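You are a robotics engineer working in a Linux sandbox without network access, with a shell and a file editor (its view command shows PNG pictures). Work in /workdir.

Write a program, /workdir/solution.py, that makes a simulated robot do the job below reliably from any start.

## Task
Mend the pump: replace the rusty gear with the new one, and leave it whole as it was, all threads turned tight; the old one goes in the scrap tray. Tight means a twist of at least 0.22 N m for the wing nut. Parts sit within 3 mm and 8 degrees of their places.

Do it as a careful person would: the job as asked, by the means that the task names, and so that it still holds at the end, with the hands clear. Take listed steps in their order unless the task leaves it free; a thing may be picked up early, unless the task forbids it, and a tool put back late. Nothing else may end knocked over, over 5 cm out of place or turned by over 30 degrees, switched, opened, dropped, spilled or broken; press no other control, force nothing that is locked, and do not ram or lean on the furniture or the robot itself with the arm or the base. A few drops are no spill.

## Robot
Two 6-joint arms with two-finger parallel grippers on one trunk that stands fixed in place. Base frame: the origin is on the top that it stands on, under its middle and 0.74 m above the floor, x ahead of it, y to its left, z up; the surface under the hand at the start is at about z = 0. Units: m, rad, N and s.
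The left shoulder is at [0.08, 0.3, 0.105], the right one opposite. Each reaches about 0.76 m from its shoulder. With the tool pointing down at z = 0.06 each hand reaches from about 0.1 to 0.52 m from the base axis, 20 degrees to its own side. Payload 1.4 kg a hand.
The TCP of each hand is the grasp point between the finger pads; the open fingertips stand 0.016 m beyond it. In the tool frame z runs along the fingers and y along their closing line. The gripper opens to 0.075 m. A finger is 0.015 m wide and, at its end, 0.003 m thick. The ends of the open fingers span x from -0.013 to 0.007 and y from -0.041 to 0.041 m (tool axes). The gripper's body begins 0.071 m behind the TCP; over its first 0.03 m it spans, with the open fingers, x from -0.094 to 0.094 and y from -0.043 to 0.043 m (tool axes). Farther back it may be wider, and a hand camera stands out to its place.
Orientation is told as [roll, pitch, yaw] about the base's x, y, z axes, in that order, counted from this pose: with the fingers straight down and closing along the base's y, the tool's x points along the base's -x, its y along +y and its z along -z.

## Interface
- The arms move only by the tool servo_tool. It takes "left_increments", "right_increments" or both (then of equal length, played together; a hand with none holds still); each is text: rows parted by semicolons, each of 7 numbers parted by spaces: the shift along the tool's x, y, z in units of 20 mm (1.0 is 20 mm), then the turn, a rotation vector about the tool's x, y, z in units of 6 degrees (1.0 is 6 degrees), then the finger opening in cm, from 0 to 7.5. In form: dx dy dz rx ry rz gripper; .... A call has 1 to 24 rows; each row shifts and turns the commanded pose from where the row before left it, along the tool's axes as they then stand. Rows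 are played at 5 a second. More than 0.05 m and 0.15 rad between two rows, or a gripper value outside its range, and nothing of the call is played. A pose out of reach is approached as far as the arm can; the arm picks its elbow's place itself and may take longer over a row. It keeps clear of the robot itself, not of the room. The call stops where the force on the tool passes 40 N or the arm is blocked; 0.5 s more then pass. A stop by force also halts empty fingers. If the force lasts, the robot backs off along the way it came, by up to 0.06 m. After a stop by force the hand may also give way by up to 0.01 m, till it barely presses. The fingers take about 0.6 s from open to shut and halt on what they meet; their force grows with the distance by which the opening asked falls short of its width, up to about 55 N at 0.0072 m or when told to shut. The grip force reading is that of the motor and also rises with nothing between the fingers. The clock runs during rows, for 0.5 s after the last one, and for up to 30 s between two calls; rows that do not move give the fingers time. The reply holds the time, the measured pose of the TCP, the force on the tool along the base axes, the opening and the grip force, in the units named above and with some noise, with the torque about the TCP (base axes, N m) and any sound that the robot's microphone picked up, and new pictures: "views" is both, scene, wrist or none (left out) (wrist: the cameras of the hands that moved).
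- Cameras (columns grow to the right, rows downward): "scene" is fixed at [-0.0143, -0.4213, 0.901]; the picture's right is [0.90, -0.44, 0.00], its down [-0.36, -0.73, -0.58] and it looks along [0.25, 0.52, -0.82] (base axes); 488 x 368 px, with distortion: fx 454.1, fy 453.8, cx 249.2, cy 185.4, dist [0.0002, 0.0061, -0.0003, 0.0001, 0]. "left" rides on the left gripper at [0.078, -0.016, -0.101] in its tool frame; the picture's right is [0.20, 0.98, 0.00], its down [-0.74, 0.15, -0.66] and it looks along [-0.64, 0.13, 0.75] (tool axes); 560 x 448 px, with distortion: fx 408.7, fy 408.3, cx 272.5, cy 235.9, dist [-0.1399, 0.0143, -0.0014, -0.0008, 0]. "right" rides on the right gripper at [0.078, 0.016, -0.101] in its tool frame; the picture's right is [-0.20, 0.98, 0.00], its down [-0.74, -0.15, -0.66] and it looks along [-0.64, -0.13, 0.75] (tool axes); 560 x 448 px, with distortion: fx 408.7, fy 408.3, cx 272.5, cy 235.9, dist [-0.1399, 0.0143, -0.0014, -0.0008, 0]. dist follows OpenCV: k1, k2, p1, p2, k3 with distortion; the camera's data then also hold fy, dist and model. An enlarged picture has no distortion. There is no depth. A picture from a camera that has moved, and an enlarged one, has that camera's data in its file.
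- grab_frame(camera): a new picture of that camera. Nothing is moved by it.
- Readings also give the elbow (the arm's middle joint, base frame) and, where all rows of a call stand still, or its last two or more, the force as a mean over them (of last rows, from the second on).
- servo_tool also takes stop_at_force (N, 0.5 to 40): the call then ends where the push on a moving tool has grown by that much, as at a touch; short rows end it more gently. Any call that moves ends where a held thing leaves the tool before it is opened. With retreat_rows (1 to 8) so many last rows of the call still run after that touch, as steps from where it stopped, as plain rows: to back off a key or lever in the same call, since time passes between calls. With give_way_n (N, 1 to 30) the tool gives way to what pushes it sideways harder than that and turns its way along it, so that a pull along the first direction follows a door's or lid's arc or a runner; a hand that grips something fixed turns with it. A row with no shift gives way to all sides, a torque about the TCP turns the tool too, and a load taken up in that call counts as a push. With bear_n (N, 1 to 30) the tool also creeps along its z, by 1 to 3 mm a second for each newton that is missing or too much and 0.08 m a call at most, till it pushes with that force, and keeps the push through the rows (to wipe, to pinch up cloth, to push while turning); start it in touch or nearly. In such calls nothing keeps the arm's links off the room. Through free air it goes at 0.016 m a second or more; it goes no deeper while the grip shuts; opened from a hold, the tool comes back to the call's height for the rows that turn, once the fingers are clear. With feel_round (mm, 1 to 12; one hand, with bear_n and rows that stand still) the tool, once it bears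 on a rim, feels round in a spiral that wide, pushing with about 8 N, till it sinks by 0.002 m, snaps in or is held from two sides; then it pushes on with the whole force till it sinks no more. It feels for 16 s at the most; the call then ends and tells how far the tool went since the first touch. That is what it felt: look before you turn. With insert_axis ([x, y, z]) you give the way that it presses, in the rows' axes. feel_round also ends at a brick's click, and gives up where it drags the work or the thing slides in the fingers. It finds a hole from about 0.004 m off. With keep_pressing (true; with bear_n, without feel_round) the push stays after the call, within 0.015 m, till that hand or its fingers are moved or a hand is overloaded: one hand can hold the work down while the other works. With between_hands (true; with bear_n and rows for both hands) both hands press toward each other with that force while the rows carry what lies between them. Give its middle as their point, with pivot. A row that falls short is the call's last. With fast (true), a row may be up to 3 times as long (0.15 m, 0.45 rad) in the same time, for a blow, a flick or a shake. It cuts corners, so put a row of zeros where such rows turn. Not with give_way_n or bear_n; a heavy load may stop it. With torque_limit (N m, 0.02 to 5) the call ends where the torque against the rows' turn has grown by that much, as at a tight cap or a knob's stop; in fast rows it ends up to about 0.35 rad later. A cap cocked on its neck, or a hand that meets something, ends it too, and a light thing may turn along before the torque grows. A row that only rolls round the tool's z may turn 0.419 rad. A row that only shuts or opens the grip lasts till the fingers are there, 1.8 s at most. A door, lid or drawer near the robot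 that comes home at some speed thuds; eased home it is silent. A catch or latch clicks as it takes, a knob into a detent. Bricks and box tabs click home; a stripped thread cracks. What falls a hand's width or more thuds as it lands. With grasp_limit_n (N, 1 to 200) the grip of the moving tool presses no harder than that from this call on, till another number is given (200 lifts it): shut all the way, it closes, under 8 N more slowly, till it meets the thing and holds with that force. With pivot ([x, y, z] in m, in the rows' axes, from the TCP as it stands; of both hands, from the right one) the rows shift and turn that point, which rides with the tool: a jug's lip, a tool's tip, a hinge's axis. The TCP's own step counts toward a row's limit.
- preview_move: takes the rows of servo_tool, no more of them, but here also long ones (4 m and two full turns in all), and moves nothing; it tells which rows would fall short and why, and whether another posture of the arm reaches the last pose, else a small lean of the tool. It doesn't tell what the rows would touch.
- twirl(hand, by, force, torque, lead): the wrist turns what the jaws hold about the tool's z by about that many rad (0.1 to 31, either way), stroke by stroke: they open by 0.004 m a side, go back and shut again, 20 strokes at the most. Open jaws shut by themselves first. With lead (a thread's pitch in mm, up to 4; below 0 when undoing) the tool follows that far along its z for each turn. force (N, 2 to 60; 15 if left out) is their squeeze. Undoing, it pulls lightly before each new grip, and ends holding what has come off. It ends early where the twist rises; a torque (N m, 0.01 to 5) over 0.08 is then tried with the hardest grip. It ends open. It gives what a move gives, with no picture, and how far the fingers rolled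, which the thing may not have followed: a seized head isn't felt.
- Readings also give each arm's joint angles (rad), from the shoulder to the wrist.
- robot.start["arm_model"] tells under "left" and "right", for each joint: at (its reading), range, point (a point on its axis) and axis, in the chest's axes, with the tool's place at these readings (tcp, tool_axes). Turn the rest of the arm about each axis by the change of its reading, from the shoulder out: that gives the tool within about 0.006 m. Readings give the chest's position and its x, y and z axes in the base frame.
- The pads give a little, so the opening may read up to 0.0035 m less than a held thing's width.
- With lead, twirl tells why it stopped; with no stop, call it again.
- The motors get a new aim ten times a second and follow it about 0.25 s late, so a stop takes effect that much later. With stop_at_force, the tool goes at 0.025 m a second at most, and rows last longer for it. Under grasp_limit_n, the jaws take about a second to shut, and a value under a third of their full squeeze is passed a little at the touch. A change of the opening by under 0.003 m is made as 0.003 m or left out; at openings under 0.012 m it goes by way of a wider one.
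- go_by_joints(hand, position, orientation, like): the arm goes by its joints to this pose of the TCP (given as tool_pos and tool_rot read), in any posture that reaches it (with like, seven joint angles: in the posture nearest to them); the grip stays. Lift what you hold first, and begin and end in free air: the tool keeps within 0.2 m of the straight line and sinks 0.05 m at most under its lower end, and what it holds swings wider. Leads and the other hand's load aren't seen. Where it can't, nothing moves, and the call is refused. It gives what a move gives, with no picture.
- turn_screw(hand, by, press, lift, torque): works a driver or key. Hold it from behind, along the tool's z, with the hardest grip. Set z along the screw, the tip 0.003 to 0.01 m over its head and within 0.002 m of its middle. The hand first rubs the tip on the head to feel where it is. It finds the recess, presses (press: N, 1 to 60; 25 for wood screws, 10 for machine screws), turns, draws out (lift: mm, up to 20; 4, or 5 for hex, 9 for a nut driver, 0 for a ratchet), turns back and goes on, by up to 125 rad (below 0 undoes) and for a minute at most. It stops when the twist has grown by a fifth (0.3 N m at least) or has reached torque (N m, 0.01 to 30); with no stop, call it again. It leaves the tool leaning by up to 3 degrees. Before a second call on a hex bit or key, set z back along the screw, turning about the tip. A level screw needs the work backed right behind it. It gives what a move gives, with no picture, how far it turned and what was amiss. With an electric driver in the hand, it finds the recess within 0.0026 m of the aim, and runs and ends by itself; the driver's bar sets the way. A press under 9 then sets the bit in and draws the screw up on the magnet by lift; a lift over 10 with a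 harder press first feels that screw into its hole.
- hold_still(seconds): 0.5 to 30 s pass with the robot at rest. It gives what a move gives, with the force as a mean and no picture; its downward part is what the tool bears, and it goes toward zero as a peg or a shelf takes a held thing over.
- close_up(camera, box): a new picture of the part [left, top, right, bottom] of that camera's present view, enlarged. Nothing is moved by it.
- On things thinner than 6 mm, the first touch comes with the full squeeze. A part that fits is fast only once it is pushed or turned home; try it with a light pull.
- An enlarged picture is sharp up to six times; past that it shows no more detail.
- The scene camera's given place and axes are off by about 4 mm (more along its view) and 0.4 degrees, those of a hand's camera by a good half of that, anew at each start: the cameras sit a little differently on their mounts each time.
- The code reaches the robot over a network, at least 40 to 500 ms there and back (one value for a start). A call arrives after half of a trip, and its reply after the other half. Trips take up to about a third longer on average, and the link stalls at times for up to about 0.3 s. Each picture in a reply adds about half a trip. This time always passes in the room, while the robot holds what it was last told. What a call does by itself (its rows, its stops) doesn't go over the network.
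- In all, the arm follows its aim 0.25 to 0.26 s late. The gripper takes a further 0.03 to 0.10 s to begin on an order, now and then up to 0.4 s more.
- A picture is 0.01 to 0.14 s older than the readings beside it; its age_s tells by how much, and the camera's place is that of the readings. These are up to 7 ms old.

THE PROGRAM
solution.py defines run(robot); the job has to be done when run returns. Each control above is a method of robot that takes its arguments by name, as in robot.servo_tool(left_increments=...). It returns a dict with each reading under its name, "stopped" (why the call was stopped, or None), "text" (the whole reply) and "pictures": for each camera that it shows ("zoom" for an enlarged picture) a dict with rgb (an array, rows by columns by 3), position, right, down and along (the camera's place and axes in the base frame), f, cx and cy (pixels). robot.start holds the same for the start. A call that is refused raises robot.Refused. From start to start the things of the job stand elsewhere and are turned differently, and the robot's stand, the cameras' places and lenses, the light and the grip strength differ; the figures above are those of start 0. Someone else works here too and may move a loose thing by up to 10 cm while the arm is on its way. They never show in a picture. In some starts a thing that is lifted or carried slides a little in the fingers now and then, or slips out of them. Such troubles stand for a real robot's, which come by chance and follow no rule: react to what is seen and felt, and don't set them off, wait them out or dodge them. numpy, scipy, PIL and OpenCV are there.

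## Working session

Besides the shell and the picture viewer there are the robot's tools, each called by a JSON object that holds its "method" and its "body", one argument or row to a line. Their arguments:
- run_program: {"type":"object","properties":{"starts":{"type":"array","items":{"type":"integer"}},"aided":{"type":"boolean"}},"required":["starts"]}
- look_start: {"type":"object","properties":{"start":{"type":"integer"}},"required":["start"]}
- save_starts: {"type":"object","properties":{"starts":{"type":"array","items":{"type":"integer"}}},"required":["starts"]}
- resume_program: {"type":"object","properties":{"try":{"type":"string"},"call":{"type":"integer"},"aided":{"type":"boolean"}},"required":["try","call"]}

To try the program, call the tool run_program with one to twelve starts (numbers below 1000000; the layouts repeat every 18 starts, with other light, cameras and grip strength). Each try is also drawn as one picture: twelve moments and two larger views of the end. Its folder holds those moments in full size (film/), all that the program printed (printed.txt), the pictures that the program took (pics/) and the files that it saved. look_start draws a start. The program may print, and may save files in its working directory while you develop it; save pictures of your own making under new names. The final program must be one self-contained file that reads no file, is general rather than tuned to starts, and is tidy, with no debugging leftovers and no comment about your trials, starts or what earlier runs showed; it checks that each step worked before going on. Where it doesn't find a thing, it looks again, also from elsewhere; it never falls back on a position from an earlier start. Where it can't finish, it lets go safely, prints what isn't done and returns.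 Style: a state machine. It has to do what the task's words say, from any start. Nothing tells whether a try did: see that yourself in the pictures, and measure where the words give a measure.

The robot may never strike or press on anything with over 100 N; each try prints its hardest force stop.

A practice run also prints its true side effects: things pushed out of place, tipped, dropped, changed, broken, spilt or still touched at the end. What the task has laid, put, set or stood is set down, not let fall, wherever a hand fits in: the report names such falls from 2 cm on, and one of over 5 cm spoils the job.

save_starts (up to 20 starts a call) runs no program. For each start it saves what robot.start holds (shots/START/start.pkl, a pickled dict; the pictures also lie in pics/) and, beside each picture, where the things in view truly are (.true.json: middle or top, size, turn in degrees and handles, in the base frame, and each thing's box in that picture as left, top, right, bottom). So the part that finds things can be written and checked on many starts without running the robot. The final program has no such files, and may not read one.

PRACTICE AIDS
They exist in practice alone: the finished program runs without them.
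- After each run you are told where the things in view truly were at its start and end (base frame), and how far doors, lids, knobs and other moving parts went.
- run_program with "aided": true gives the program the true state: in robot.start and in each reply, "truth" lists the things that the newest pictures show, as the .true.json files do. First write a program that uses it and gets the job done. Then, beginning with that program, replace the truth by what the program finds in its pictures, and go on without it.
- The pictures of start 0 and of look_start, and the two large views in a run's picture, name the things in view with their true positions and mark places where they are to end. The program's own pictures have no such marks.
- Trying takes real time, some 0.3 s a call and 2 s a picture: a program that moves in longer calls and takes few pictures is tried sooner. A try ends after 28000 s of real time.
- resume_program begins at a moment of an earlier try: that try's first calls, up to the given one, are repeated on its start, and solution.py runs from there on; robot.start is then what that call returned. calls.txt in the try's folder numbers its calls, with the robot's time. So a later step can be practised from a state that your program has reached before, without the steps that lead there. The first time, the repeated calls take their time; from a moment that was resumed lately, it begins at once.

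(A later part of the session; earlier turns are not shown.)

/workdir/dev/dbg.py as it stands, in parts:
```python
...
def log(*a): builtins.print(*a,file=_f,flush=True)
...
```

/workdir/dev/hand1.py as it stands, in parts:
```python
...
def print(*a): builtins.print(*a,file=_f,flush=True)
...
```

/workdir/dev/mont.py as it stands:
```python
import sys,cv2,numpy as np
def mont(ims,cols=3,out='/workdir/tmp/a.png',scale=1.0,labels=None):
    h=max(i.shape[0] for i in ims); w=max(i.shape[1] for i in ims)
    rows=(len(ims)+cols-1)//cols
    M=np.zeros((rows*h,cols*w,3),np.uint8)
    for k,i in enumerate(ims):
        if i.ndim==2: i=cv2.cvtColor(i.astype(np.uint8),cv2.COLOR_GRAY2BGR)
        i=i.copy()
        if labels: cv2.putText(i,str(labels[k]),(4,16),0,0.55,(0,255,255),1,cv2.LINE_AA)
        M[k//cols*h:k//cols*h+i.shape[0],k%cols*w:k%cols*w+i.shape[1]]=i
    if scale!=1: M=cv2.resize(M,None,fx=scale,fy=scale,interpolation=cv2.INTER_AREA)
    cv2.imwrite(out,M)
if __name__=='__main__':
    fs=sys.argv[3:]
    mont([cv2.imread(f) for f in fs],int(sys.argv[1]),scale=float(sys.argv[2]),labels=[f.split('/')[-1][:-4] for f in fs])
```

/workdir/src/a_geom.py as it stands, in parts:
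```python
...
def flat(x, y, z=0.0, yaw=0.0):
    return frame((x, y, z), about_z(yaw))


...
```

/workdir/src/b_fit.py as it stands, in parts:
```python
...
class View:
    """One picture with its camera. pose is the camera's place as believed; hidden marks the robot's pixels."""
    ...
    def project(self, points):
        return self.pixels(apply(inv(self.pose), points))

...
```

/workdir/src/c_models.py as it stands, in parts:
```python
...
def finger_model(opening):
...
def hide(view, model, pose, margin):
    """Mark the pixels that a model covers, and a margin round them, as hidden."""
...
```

```bash
cd /workdir; cat > dev/sh.sh <<'EOF'
#!/bin/bash
# sh.sh RUN : compact log
cut -c1-260 /workdir/runs/$1/log.txt | sed "s/  */ /g; s/{'fast': True}/f/; s/stopped in row/stop@/; s/(left hand): //; s/(right hand): //; s/; the commanded.*//; s/the force on the tool changed by as much as was asked/force/; s/stop_at_force/sf/; s/\[ /[/g; s/ \]/]/g" | awk '/^ TRUE/{printf " |%s",substr($0,6);next}/^ sight/{printf " |s%s",substr($0,8);next}{printf "\n%s",$0}'; echo
EOF
bash dev/sh.sh 013_start43 | sed 's/ T \[[^]]*\]//' | sed -n '12,22p;34,48p' | cut -c1-200; echo ...; bash dev/sh.sh 013_start43 | sed 's/ T \[[^]]*\]//' | tail -n 88 | cut -c1-230
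```

```text
#12 l t=17.0 n1 [341.1 181.2 111.] y-90.1 t0.1 F [-1.7 1.7 -1.1] w47.8/48 
#13 l t=17.8 n1 [339.8 181.3 111.] y-90.2 t0.2 F [0.9 1.1 0.6] w47.8/48 
#15 l t=24.5 n26 [340.3 185.3 111.5] y66.8 t1.3 F [-1.3 1.2 -0.4] w14.8/12 f  | wing nut [0.34, 0.182, 0.104] 48.0 0 | wing nut [0.34, 0.058, 0.104] -90.0 0
#17 l t=27.7 n11 [339.3 182. 112.5] y-112.7 t0.6 F [2.5 -1.6 1.2] w47.8/48 f 
#18 l t=31.5 n14 [340.1 184.1 112.7] y66.8 t0.5 F [3.1 -2. 1.7] w14.8/12 f 
#19 l t=34.5 n11 [340.4 181.7 112.8] y-112.6 t0.5 F [2.8 -1.3 0.2] w47.8/48 f 
#20 l t=38.1 n14 [339.6 183. 112.7] y66.6 t0.7 F [2.9 -0.2 2.4] w14.6/12 f 
#21 l t=41.2 n11 [339.6 182.8 112.7] y-112.5 t0.5 F [0.2 -0.4 0.2] w47.6/48 f 
#22 l t=44.8 n14 [339.9 183.4 113.] y66.5 t0.7 F [4.4 -0.5 0.5] w14.8/12 f 
#23 l t=47.8 n11 [339.6 183.8 114.6] y-112.5 t0.4 F [2.5 -1.6 0.1] w47.8/48 f 
#24 l t=51.4 n14 [339.7 183.2 114.1] y66.7 t0.7 F [2.7 -2.7 -0.6] w14.8/12 f  | wing nut [0.34, 0.182, 0.107] 48.0 0 | wing nut [0.34, 0.058, 0.104] -90.0 0
#38 l t=91.8 n14 [339.8 183.8 117.6] y66.1 t0.3 F [3.5 -0.9 2.2] w14.8/12 f 
#39 l t=95.2 n11 [339.9 182.5 118.4] y-113.0 t0.5 F [2.8 -0.7 1.3] w47.8/48 f 
#40 l t=98.9 n14 [340. 184. 118.6] y66.3 t0.5 F [3.5 -1.9 0.5] w14.8/12 f  | wing nut [0.34, 0.182, 0.111] -132.0 0 | wing nut [0.34, 0.058, 0.104] -90.0 0
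#42 l t=102.1 n11 [339. 184.4 117.6] y-113.0 t0.6 F [3.5 -0.7 0.5] w47.8/48 f 
#43 l t=105.7 n14 [339.8 183.3 118.9] y66.1 t0.1 F [1.4 -1.2 0.3] w14.8/12 f  | wing nut [0.34, 0.182, 0.113] 47.0 1 | wing nut [0.34, 0.058, 0.104] -90.0 0
#45 l t=107.3 n4 [340.5 183.2 126.] y66.1 t0.2 F [-0.3 0. -1.8] w14.8/12 {'sf': 4}  | wing nut [0.341, 0.182, 0.12] 47.0 1 | wing nut [0.34, 0.058, 0.104] -90.0 0
#47 l t=110.5 n12 [204.4 422.2 135.1] y-11.8 t0.5 F [2.7 -0.1 0.2] w14.8/12 
#48 l t=112.2 n5 [201.8 423.6 26.4] y-11.8 t0.4 F [-0.4 -1.4 1.4] w14.8/12 
#49 l t=114.2 n8 [202.6 422.9 17.] y-12.1 t0.2 F [-0.9 0.3 1.] w14.8/12 {'sf': 3} stop@ 7 force; the c stopped in row 7 (left hand): the force on the to | wing nut [0.206, 0.42, 0.011] -31.0 2 | wing 
#50 l t=115.6 n3 [202.9 422.6 17.] y-12.3 t0.2 F [-1.7 0.3 0.2] w34.8/35 
#51 l t=116.6 n2 [203.3 423.3 48.7] y-12.1 t0.3 F [-1.8 -1.3 -0.1] w34.8/35 
#52 l t=118.2 n4 [203.9 423.2 130.4] y-12.2 t0.3 F [-0.6 -0.9 -1.3] w0.0/0  | wing nut [0.206, 0.42, 0.01] -31.0 0 | wing nut [0.34, 0.058, 0.104] -90.0 0
lean 0.0
#53 l t=122.3 n17 [341.1 60.3 142.4] y-90.4 t5.9 F [-2.8 2.4 -2.2] w48.0/48  |sTrue [0.5 0.6 -0.6 0.1 -0.2 -0.1]
#54 l t=123.5 n2 [338.6 61.2 114.9] y-90.9 t0.4 F [1. -0.7 1.5] w48.0/48 
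...
#112 l t=250.0 n4 [322.9 422.8 128.2] y16.2 t0.2 F [-0.7 -0.5 -1.3] w0.0/0  | thick washer [0.322, 0.419, 0.004] -51.0 0 | thick washer [0.34, 0.058, 0.089] -90.0 0
#113 l t=253.5 n14 [333.5 61.1 129.3] y-42.2 t3.3 F [-3.3 3.3 -2.2] w40.0/40  |sTrue [-0.4 0.7 -0.3 0.1 0.1 -0.1]
#114 l t=254.8 n2 [333.9 60.7 102.9] y-42.0 t3.2 F [3.4 -3.1 2.] w40.0/40 
#115 l t=255.6 n1 [342.4 58.5 104.] y-41.3 t3.3 F [-4.1 2.5 -2.1] w40.0/40 
#116 l t=256.4 n1 [340.1 57.2 104.] y-40.4 t3.2 F [-0.8 1.5 -0.2] w40.0/40 
#117 l t=257.2 n1 [339.8 58.2 102.] y-40.6 t2.7 F [-1.9 2.2 -0.2] w40.0/40 
#119 l t=258.8 n3 [338.9 58.3 101.6] y-40.5 t2.9 F [0.9 -0.3 3.6] w20.8/18 
#120 l t=260.6 n6 [340.6 57.1 128.1] y-40.4 t3.1 F [-3.3 3.2 -2.] w20.8/18 
#121 l t=263.9 n13 [381.3 421.7 133.7] y16.4 t3.1 F [3.2 0. 2.1] w20.8/18 
#122 l t=265.6 n5 [381.5 424.1 28.6] y16.3 t3.5 F [0. -0.4 0.5] w20.8/18 
#123 l t=268.1 n8 [382.8 421.5 14.9] y15.9 t3.5 F [2.2 0.6 -0.1] w20.8/18 {'sf': 3} stop@ 8 force; the c stopped in row 8 (left hand): the force on the to | thick washer [0.322, 0.419, 0.004] -51.0 0 | thick washer [0.383, 0.419, 
#124 l t=269.5 n3 [383.6 419. 15.3] y16.4 t3.5 F [1.2 -0.1 1.] w40.8/41 
#125 l t=270.6 n2 [381.3 420.1 46.5] y16.6 t3.3 F [0. 0.5 -1.8] w40.8/41 
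#126 l t=272.0 n4 [381.7 420.8 131.4] y16.2 t3.2 F [0.2 -0.1 -2.6] w0.0/0  | thick washer [0.322, 0.419, 0.004] -51.0 0 | thick washer [0.383, 0.419, 0.004] -34.0 0
#127 l t=275.9 n16 [339.3 172.3 141.3] y-90.7 t5.0 F [1.3 -0.9 0.8] w0.0/0  |sTrue [-0.1 -0.6 -0.1 -0. -0.3 -0.]
#128 l t=278.9 n11 [277.6 144. 150.8] y-18.5 t9.9 F [3. -0.9 1.] w0.0/0  |sTrue [-0.5 0.3 0.1 0. 0.2 -0.3]
#129 l t=280.6 n4 [241. 243.9 159.4] y-29.2 t5.8 F [2.1 -1.4 1.2] w0.0/0 
#131 l t=283.2 n9 [336.7 121. 143.7] y-90.7 t0.7 F [-0.8 1.2 0.6] w75.0/75  |sTrue [-0. -0. -0.3 0. -0.2 0.2]
#132 l t=284.3 n2 [336.2 121.6 112.7] y-90.7 t0.1 F [0.9 -0.8 2.] w75.0/75  |sTrue [-0.1 -0.2 0.4 0.1 -0. -0.2]
#133 l t=285.3 n1 [340.5 120.2 109.9] y-90.6 t0.2 F [-2.9 2.3 -1.4] w75.0/75 
#134 l t=286.1 n1 [340.4 120.3 109.7] y-90.0 t0.2 F [0.4 -1.4 1.7] w75.0/75 
#135 l t=287.9 n5 [340.9 119.9 83.4] y-89.9 t0.2 F [0.5 -0.2 1.3] w75.0/75 {'sf': 8} 
#136 l t=288.7 n1 [340.2 120.1 82.4] y-89.9 t0.1 F [-0.5 -0.3 1.] w75.0/75 
#138 l t=290.2 n3 [339.3 119.7 82.2] y-90.0 t0.2 F [2. -2.6 2.9] w56.0/0 
#139 l t=292.1 n6 [339.5 120.2 92.4] y-90.0 t0.3 F [-0.6 0.2 -6.5] w56.0/0 
#140 l t=295.0 n11 [341.3 119.3 133.8] y-89.9 t0.6 F [-0.1 0.8 -6.] w56.0/0  | drive gear [0.34, 0.135, 0.058] -90.0 0 | wear plate [0.34, 0.12, 0.059] -90.0 0 | pump cover [0.342, 0.118, 0.128] -90.0 1
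#142 l t=296.5 n3 [285.8 119.6 132.5] y-90.2 t0.5 F [1.4 -0.1 -4.4] w56.0/0 
#143 l t=298.5 n7 [360.2 309. 134.] y-90.5 t0.7 F [1.5 0.1 -3.3] w56.0/0 
#144 l t=300.2 n5 [359.5 309.3 28.7] y-90.5 t0.7 F [-0.1 -0.4 -2.1] w56.0/0 
#145 l t=302.1 n7 [359.5 309.7 17.9] y-90.7 t0.5 F [0. -0.4 0.4] w56.0/0 {'sf': 3} stop@ 6 force; the c stopped in row 6 (left hand): the force on the tool  | wear plate [0.34, 0.12, 0.059] -90.0 0 | pump cover [0.36, 0.308, 0.014
#146 l t=303.6 n3 [359.6 310. 18.] y-90.6 t0.5 F [0.3 0.2 -0.4] w74.8/75 
#147 l t=304.6 n2 [361.6 311.2 51.3] y-90.5 t0.6 F [-0.4 0.2 -1.7] w74.8/75 
#148 l t=306.1 n4 [361.4 311. 130.6] y-91.2 t0.5 F [-1.7 0.5 -1.8] w0.0/0  | wear plate [0.34, 0.12, 0.059] -90.0 0 | pump cover [0.36, 0.308, 0.014] -91.0 0
#149 l t=307.8 n5 [339.9 173.8 142.4] y-91.2 t5.2 F [-2.8 0.7 -2.6] w0.0/0  |sTrue [0.3 -0.8 -1.4 0.1 0. -0.1]
#150 l t=310.9 n11 [277.7 143.4 152.1] y-18.2 t10.0 F [1. -1. -0.9] w0.0/0  |sTrue [-1. -0.2 -0.6 0. 0. -0.3]
#151 l t=312.5 n4 [241.3 245.3 160.7] y-29.1 t5.7 F [-0.1 0.3 -0.4] w0.0/0 
#153 l t=315.1 n9 [339. 122.9 140.5] y-90.5 t0.7 F [-0.8 -0.1 0.6] w75.0/75  |sTrue [0.3 -0.2 -1.7 -0. -0. 0.4]
#154 l t=316.3 n2 [337.5 122.7 110.] y-90.9 t0.2 F [3. -1.3 0.9] w75.0/75  |sTrue [0.2 -0.1 -0.4 -0. -0. -0.]
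#155 l t=317.3 n1 [339.3 119.2 112.1] y-90.7 t0.4 F [-2. 1.9 -0.7] w75.0/75 
#156 l t=318.1 n1 [341.2 119.2 109.8] y-90.0 t0.0 F [-0.9 0.6 1.6] w75.0/75 
#157 l t=318.9 n1 [339.9 120.2 109.3] y-90.0 t0.2 F [2.8 -1.5 1.4] w75.0/75 
#158 l t=321.1 n7 [340.3 121.1 74.6] y-89.8 t0.1 F [0. -0.2 0.6] w75.0/75 {'sf': 8} 
#159 l t=321.9 n1 [340.2 119.8 72.2] y-89.9 t0.2 F [0.4 0.5 0.3] w75.0/75 
#161 l t=323.4 n3 [339.7 120.4 71.9] y-90.1 t0.5 F [-3.3 2.8 -0.3] w56.0/0 
#162 l t=325.1 n5 [339.1 119.5 82.6] y-90.2 t0.8 F [-1.7 3.7 -6.1] w56.0/0 
#163 l t=328.6 n14 [341.2 117.3 135.1] y-90.2 t0.3 F [-3.4 2.2 -7.9] w56.0/0  | drive gear [0.34, 0.135, 0.058] -90.0 0 | wear plate [0.342, 0.116, 0.122] -90.0 1 | pump cover [0.36, 0.308, 0.014] -91.0 0
#165 l t=330.1 n3 [286. 118.8 134.9] y-90.0 t0.6 F [2.1 -2.2 -3.3] w56.0/0 
#166 l t=332.3 n8 [251.6 312.4 133.7] y-90.8 t0.8 F [2.4 -1.1 -3.] w56.0/0 
#167 l t=334.0 n5 [250.8 311.2 27.3] y-91.1 t0.8 F [-0.1 0. -4.2] w56.0/0 
#168 l t=336.0 n8 [250.2 310.8 17.2] y-91.2 t0.7 F [1.6 -0.7 2.1] w56.0/0 {'sf': 3} stop@ 7 force; the c stopped in row 7 (left hand): the force on the to | wear plate [0.251, 0.309, 0.004] -91.0 0 | pump cover [0.36, 0.308, 0.014
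#169 l t=337.4 n3 [250.5 312.3 17.1] y-91.1 t0.6 F [-1.2 -0.3 1.6] w74.8/75 
#170 l t=338.4 n2 [250.8 313.2 46.5] y-90.9 t0.7 F [-0.5 -0.3 -1.6] w74.8/75 
#171 l t=339.9 n4 [249.6 314.5 128.7] y-90.9 t0.6 F [-0.2 -0.4 -1.4] w0.0/0  | wear plate [0.251, 0.309, 0.004] -91.0 0 | pump cover [0.36, 0.308, 0.014] -91.0 0
#172 l t=341.8 n6 [333.1 174. 141.8] y-91.5 t4.9 F [-2.6 1.9 -1.5] w0.0/0  |sTrue [-0. -0.2 -1.9 0.1 0.1 -0.]
#173 l t=344.8 n11 [275.5 143.4 153.1] y-18.7 t10.1 F [2.7 -1.2 1.4] w0.0/0  |sTrue [-0.2 -0.2 0.5 -0.1 0.1 -0.1]
#174 l t=346.4 n4 [241.6 243.7 159.2] y-29.4 t5.7 F [-2.5 0.2 -1.7] w0.0/0 
#176 l t=348.6 n6 [337.1 105.5 129.9] y-1.3 t0.6 F [-3.6 2.7 -2.1] w30.0/30  |sTrue [0.4 0.1 0.9 0. -0. 0.2]
#177 l t=349.9 n2 [335.8 106.3 105.2] y-1.1 t0.3 F [3.6 -2. 0.6] w30.0/30  |sTrue [0.3 -0.1 -0.2 0.1 -0.1 -0.1]
#178 l t=351.8 n6 [335.9 106.3 80.2] y-1.3 t0.4 F [1.4 -0.8 0.1] w24.0/24 {'sf': 8} 
#179 l t=352.6 n1 [340.1 104.5 75.2] y0.0 t0.3 F [-3.5 1.5 0.1] w24.0/24 
#180 l t=353.4 n1 [339.6 104.2 76.1] y-0.1 t0.1 F [0.3 -0.2 -0.8] w24.0/24 
#181 l t=354.3 n1 [340.7 104.9 77.2] y-0.1 t0.1 F [-0.7 -0.3 -1.8] w24.0/24 
#183 l t=355.8 n3 [340.4 105.8 76.9] y0.2 t0.1 F [2.2 -1.9 0.2] w10.8/0 
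#184 l t=358.1 n8 [340.5 106.1 97.2] y0.2 t0.1 F [-0.5 -0.1 -2.5] w10.8/0 
#185 l t=360.6 n9 [341.3 105.9 135.] y0.3 t0.3 F [-3. 2.3 -2.1] w10.8/0 
{'name': 'drive gear', 'centre': [0.34, 0.135, 0.058], 'size': [0.036, 0.034, 0.082], 'yaw': -90.0, 'tilt': 0, 'foot_top_z': [0.017, 0.099]}
{'name': 'new gear', 'centre': [0.163, 0.101, 0.033], 'size': [0.036, 0.034, 0.065], 'yaw': -170.0, 'tilt': 0, 'foot_top_z': [0.0, 0.065]}
{'name': 'wear plate', 'centre': [0.251, 0.309, 0.004], 'size': [0.15, 0.056, 0.008], 'yaw': -91.0, 'tilt': 0, 'foot_top_z': [0.0, 0.008]}
{'name': 'pump cover', 'centre': [0.36, 0.308, 0.014], 'size': [0.15, 0.056, 0.027], 'yaw': -91.0, 'tilt': 0, 'foot_top_z': [0.0, 0.027]}
{'name': 'thick washer', 'centre': [0.322, 0.419, 0.004], 'size': [0.022, 0.022, 0.008], 'yaw': -51.0, 'tilt': 0, 'foot_top_z': [0.0, 0.008]}
{'name': 'thick washer', 'centre': [0.383, 0.419, 0.004], 'size': [0.022, 0.022, 0.008], 'yaw': -34.0, 'tilt': 0, 'foot_top_z': [0.0, 0.008]}
{'name': 'wing nut', 'centre': [0.206, 0.42, 0.01], 'size': [0.039, 0.016, 0.021], 'yaw': -31.0, 'tilt': 0, 'foot_top_z': [0.0, 0.021]}
{'name': 'wing nut', 'centre': [0.265, 0.42, 0.01], 'size': [0.039, 0.016, 0.021], 'yaw': -32.0, 'tilt': 0, 'foot_top_z': [0.0, 0.021]}
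{'name': 'rusty gear', 'centre': [0.341, 0.104, 0.108], 'size': [0.036, 0.034, 0.065], 'yaw': -72.0, 'tilt': 0, 'foot_top_z': [0.075, 0.141]}
{'name': 'scrap', 'top': [0.458, -0.167, 0.004], 'size': [0.144, 0.104], 'yaw': -67.0}
{'name': 'scrap tray', 'centre': [0.458, -0.167, 0.018], 'size': [0.15, 0.11, 0.035], 'yaw': -67.0, 'tilt': 0, 'foot_top_z': [0.0, 0.035]}
{'name': 'pump leaflet', 'centre': [0.54, 0.162, 0.133], 'size': [0.42, 0.193, 0.265], 'yaw': -87.0, 'tilt': 0, 'foot_top_z': [0.0, 0.265]}
{'name': 'gear block', 'centre': [0.26, -0.145, 0.013], 'size': [0.17, 0.06, 0.026], 'yaw': -90.0, 'tilt': 0, 'foot_top_z': [0.0, 0.026]}
#187 l t=362.9 n7 [167.9 171.6 135.1] y-46.7 t0.4 F [1.4 -0.6 0.] w10.8/0 
#188 l t=364.1 n3 [167.2 172.7 70.3] y-46.8 t0.5 F [0.7 -0.6 -0.3] w10.8/0 
#189 l t=366.1 n7 [167.5 172.7 60.] y-47.0 t0.4 F [-1.5 1.4 0.2] w10.8/0 {'sf': 3} stop@ 7 force; the c stopped in row 7 (left hand): the force on the to | rusty gear [0.168, 0.173, 0.033] -119.0 1
#190 l t=367.8 n3 [167.3 172.7 60.] y-47.0 t0.5 F [1.2 -1.8 0.7] w30.8/31 
#191 l t=368.8 n2 [168.5 172.9 90.2] y-46.9 t0.5 F [0.7 0.4 -2.8] w30.8/31 
#192 l t=369.9 n2 [168.5 174.6 130.1] y-46.8 t0.5 F [-0.5 0.2 -1.8] w0.0/0  | rusty gear [0.168, 0.173, 0.033] -119.0 0
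#193 l t=371.9 n7 [336.1 171.9 140.2] y-90.7 t4.9 F [-3. 0.8 -0.9] w0.0/0  |sTrue [-0.1 -0.7 -1.6 -0. 0.1 0.]
#194 l t=375.0 n11 [277.3 142. 150.6] y-18.6 t10.0 F [1. -1.9 1.5] w0.0/0  |sTrue [-0.4 -0.1 0.6 0.1 0. -0.3]
#195 l t=376.6 n4 [241.5 243.2 159.4] y-29.3 t5.4 F [2.3 -0.7 2.1] w0.0/0 
#197 l t=379.2 n9 [333.6 121.3 111.4] y-90.6 t0.1 F [-2.4 2.3 -1.1] w0.0/0  |sTrue [-0.1 0.3 -1.5 -0. 0.1 0.2]
```

```bash
cd /workdir/runs/013_start43; python3 ../../dev/mont.py 3 1.0 zhcover.png zcover.png zhplate.png zplate.png zg.png zopen.png; ls pics | grep png | tr '\n' ' '
```

```text
000_left.png 000_right.png 000_scene.png 001_left.png 002_left.png 003_left.png 006_zoom.png 007_left.png 013_left.png 019_left.png 032_left.png 045_left.png 055_left.png 059_left.png 061_left.png 062_left.png 065_left.png 067_left.png 068_left.png 070_left.png 076_left.png 081_left.png 093_left.png 104_left.png 113_left.png 117_left.png 119_left.png 120_left.png 122_left.png 124_left.png 125_left.png 127_left.png 132_left.png 133_left.png 134_left.png 135_left.png 138_left.png 140_left.png 141_left.png 142_left.png 148_left.png 149_left.png 150_left.png 151_left.png 153_left.png 155_left.png 156_left.png 158_left.png 159_left.png 161_zoom.png 162_left.png 163_left.png 169_left.png 170_left.png 171_left.png 172_left.png 173_zoom.png 174_left.png 175_left.png 177_left.png 180_left.png 181_left.png 182_left.png 183_left.png 185_zoom.png 186_left.png 187_left.png 194_left.png 195_left.png 196_left.png 197_left.png 198_zoom.png 199_left.png 200_left.png 202_left.png 204_left.png 206_left.png 207_left.png 208_left.png 210_zoom.png 211_left.png 212_left.png 217_left.png 218_left.png 219_left.png 221_left.png 222_zoom.png 223_left.png 225_left.png 227_left.png 228_left.png 229_left.png 230_left.png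 232_zoom.png 233_left.png 
```

View /workdir/tmp/a.png

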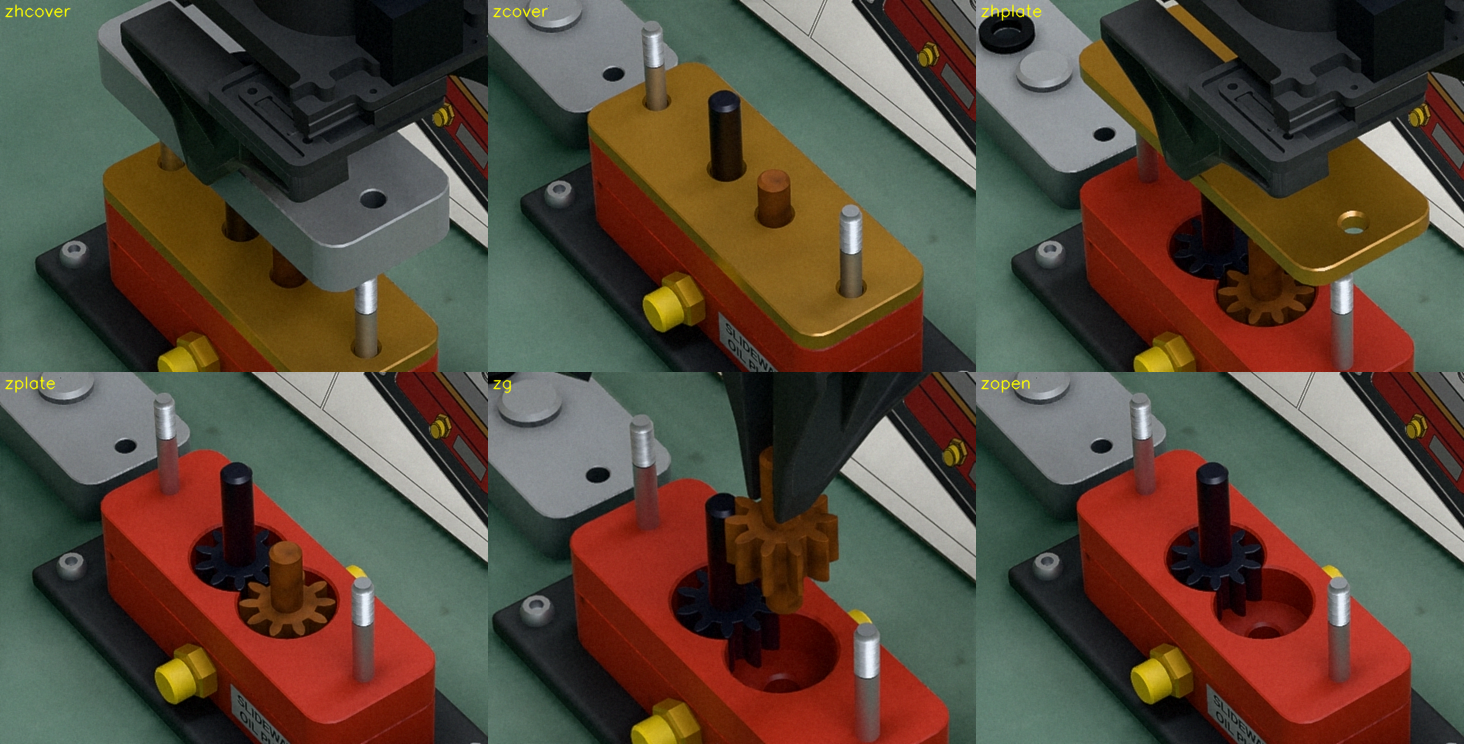

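```bash
cd /workdir/runs/013_start43/pics; python3 ../../../dev/mont.py 4 0.72 {127,134,138,141,156,158,175,183,186,187,199,207}_left.png; cp /workdir/tmp/a.png /workdir/tmp/b.png;  python3 ../../../dev/mont.py 4 0.72 {208,211,212,217,219,221,223,228,229,230,233,194}_left.png
```

```text
(no output)
```

View /workdir/tmp/b.png

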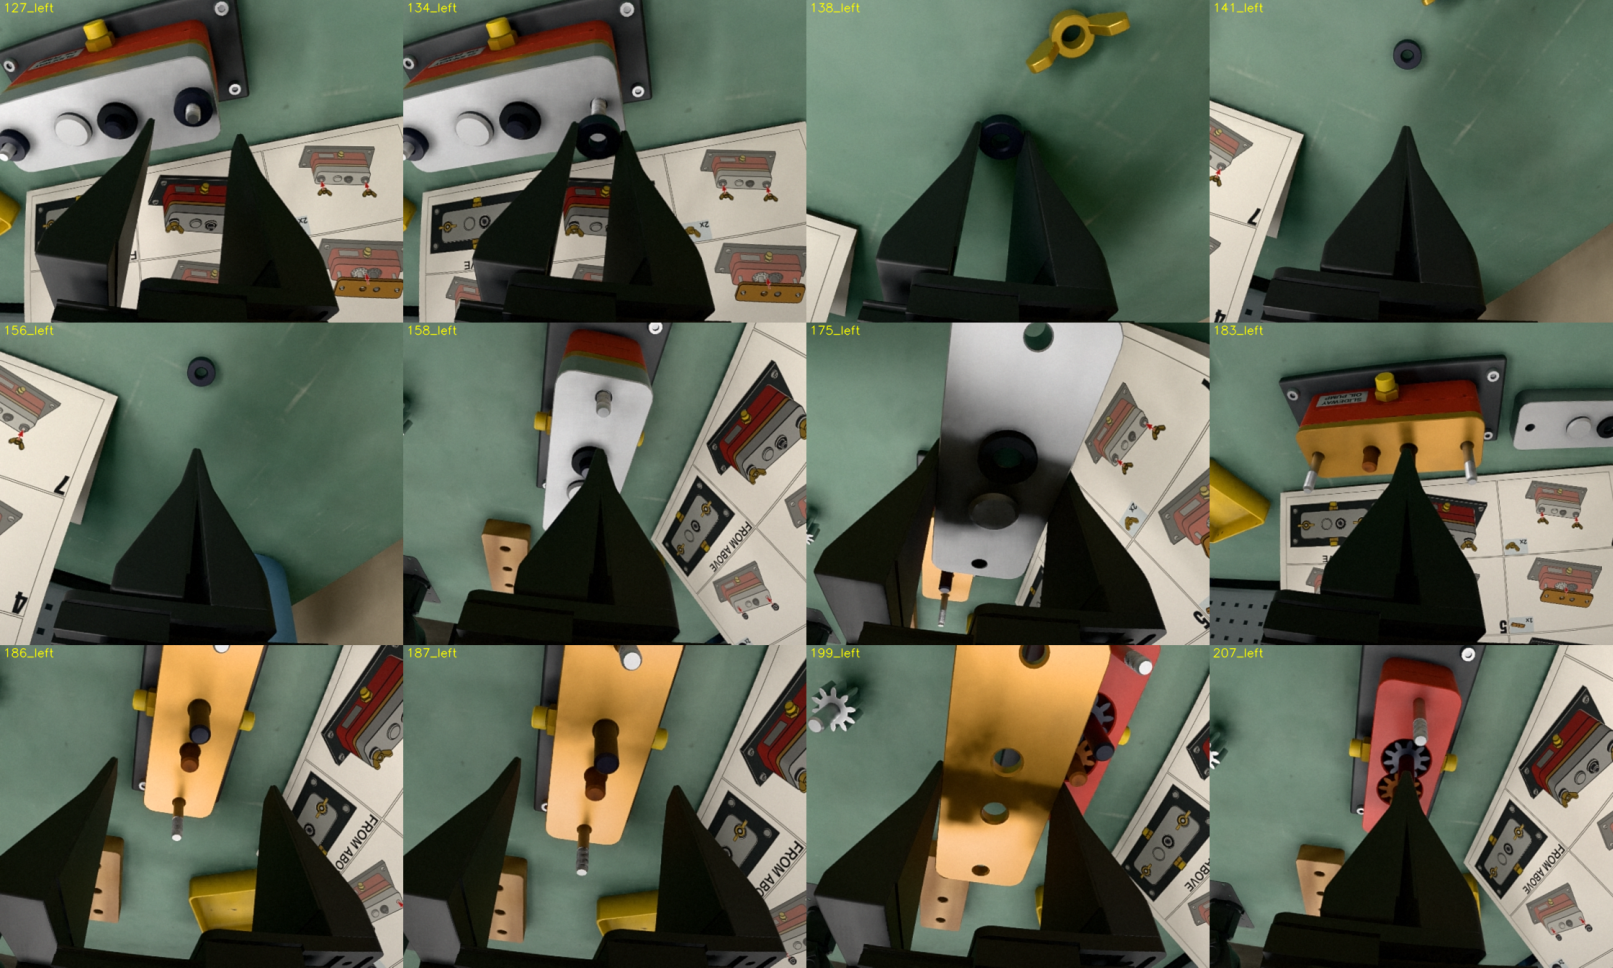

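View /workdir/tmp/a.png

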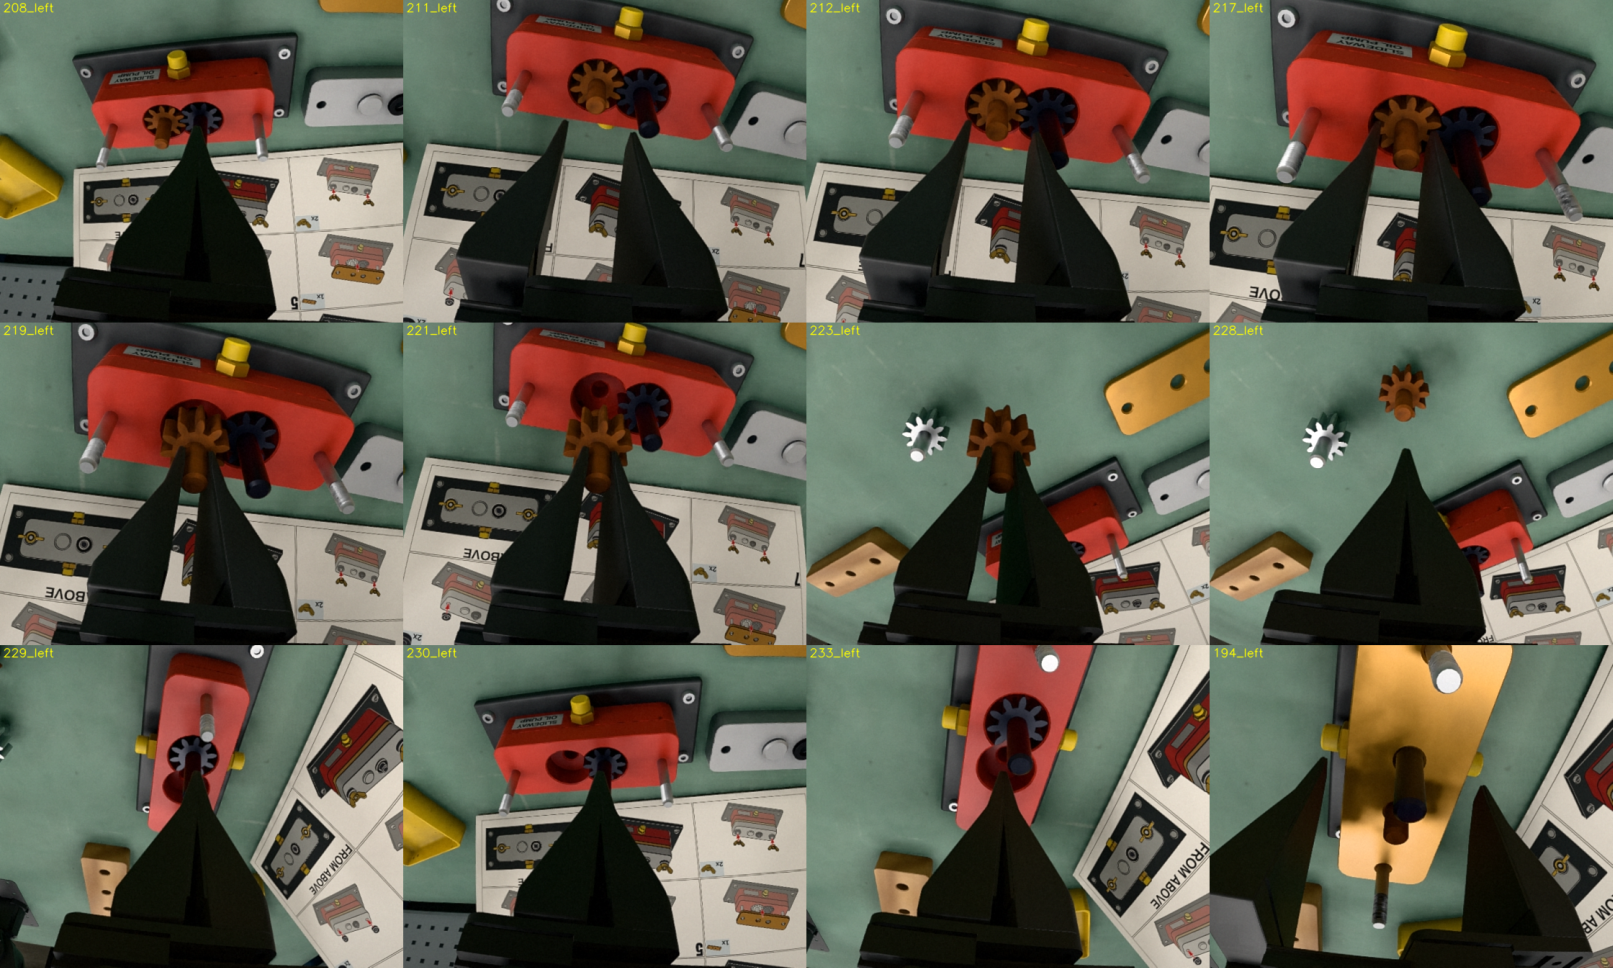

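```bash
cd /workdir
cat > tmp/lib13.py <<'EOF'
exec(open('/workdir/dev/dv.py').read())
L=pickle.load(open('/workdir/runs/013_start43/log.pkl','rb'))
E={e['call']:e for e in L if e['side']=='left'}
Z={e['call']:e for e in L if e['side']=='zoom'}
P=flat(.34,.12,0,-np.pi/2)
def V(c):
    e=E[c]; v=View(e['picture']); v.pose=e['pose']@e['mount']; v.hidden[int(.83*v.height):]=True; hide(v,finger_model(e['width']),e['pose'],4); return v
EOF
cat > tmp/m1.py <<'EOF'
exec(open('/workdir/tmp/lib13.py').read())
print(list(E),list(Z))
def crop(c,X,h,s=5):
    v=V(c) if c in E else View(Z[c]['picture']); u=v.project(np.array(X)).astype(int); im=cv2.copyMakeBorder(v.rgb[:,:,::-1],h,h,h,h,0)[u[1]:u[1]+2*h,u[0]:u[0]+2*h]
    return cv2.resize(im,(400,400),interpolation=cv2.INTER_CUBIC)
cs=sorted(E)
mont([crop(182,[.34,.105,.06],75),crop(177,[.34,.12,.055],90),crop(185,[.34,.105,.105],75),crop(192,[.163,.101,.03],50),crop(109,[.265,.42,.01],90),crop(50,[.206,.42,.01],70) if 50 in E else crop(51,[.206,.42,.01],70),crop(46,[.34,.182,.12],70),crop(197,[.34,.12,.055],90)],4)
EOF
python3 tmp/m1.py
```

```text
[1, 2, 3, 6, 11, 16, 25, 34, 41, 44, 46, 47, 49, 51, 52, 53, 58, 62, 71, 80, 87, 90, 92, 93, 95, 97, 98, 99, 104, 105, 106, 107, 109, 111, 112, 113, 118, 119, 120, 121, 123, 125, 126, 127, 128, 131, 132, 137, 138, 139, 140, 142, 143, 145, 147, 148, 149, 150, 153, 154, 160, 161, 162, 163, 165, 166, 168, 170, 171, 172, 173, 176, 177, 182, 183, 184, 185, 187, 189, 191, 192, 193, 194, 197] [5, 130, 141, 152, 164, 175, 186, 196]
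```

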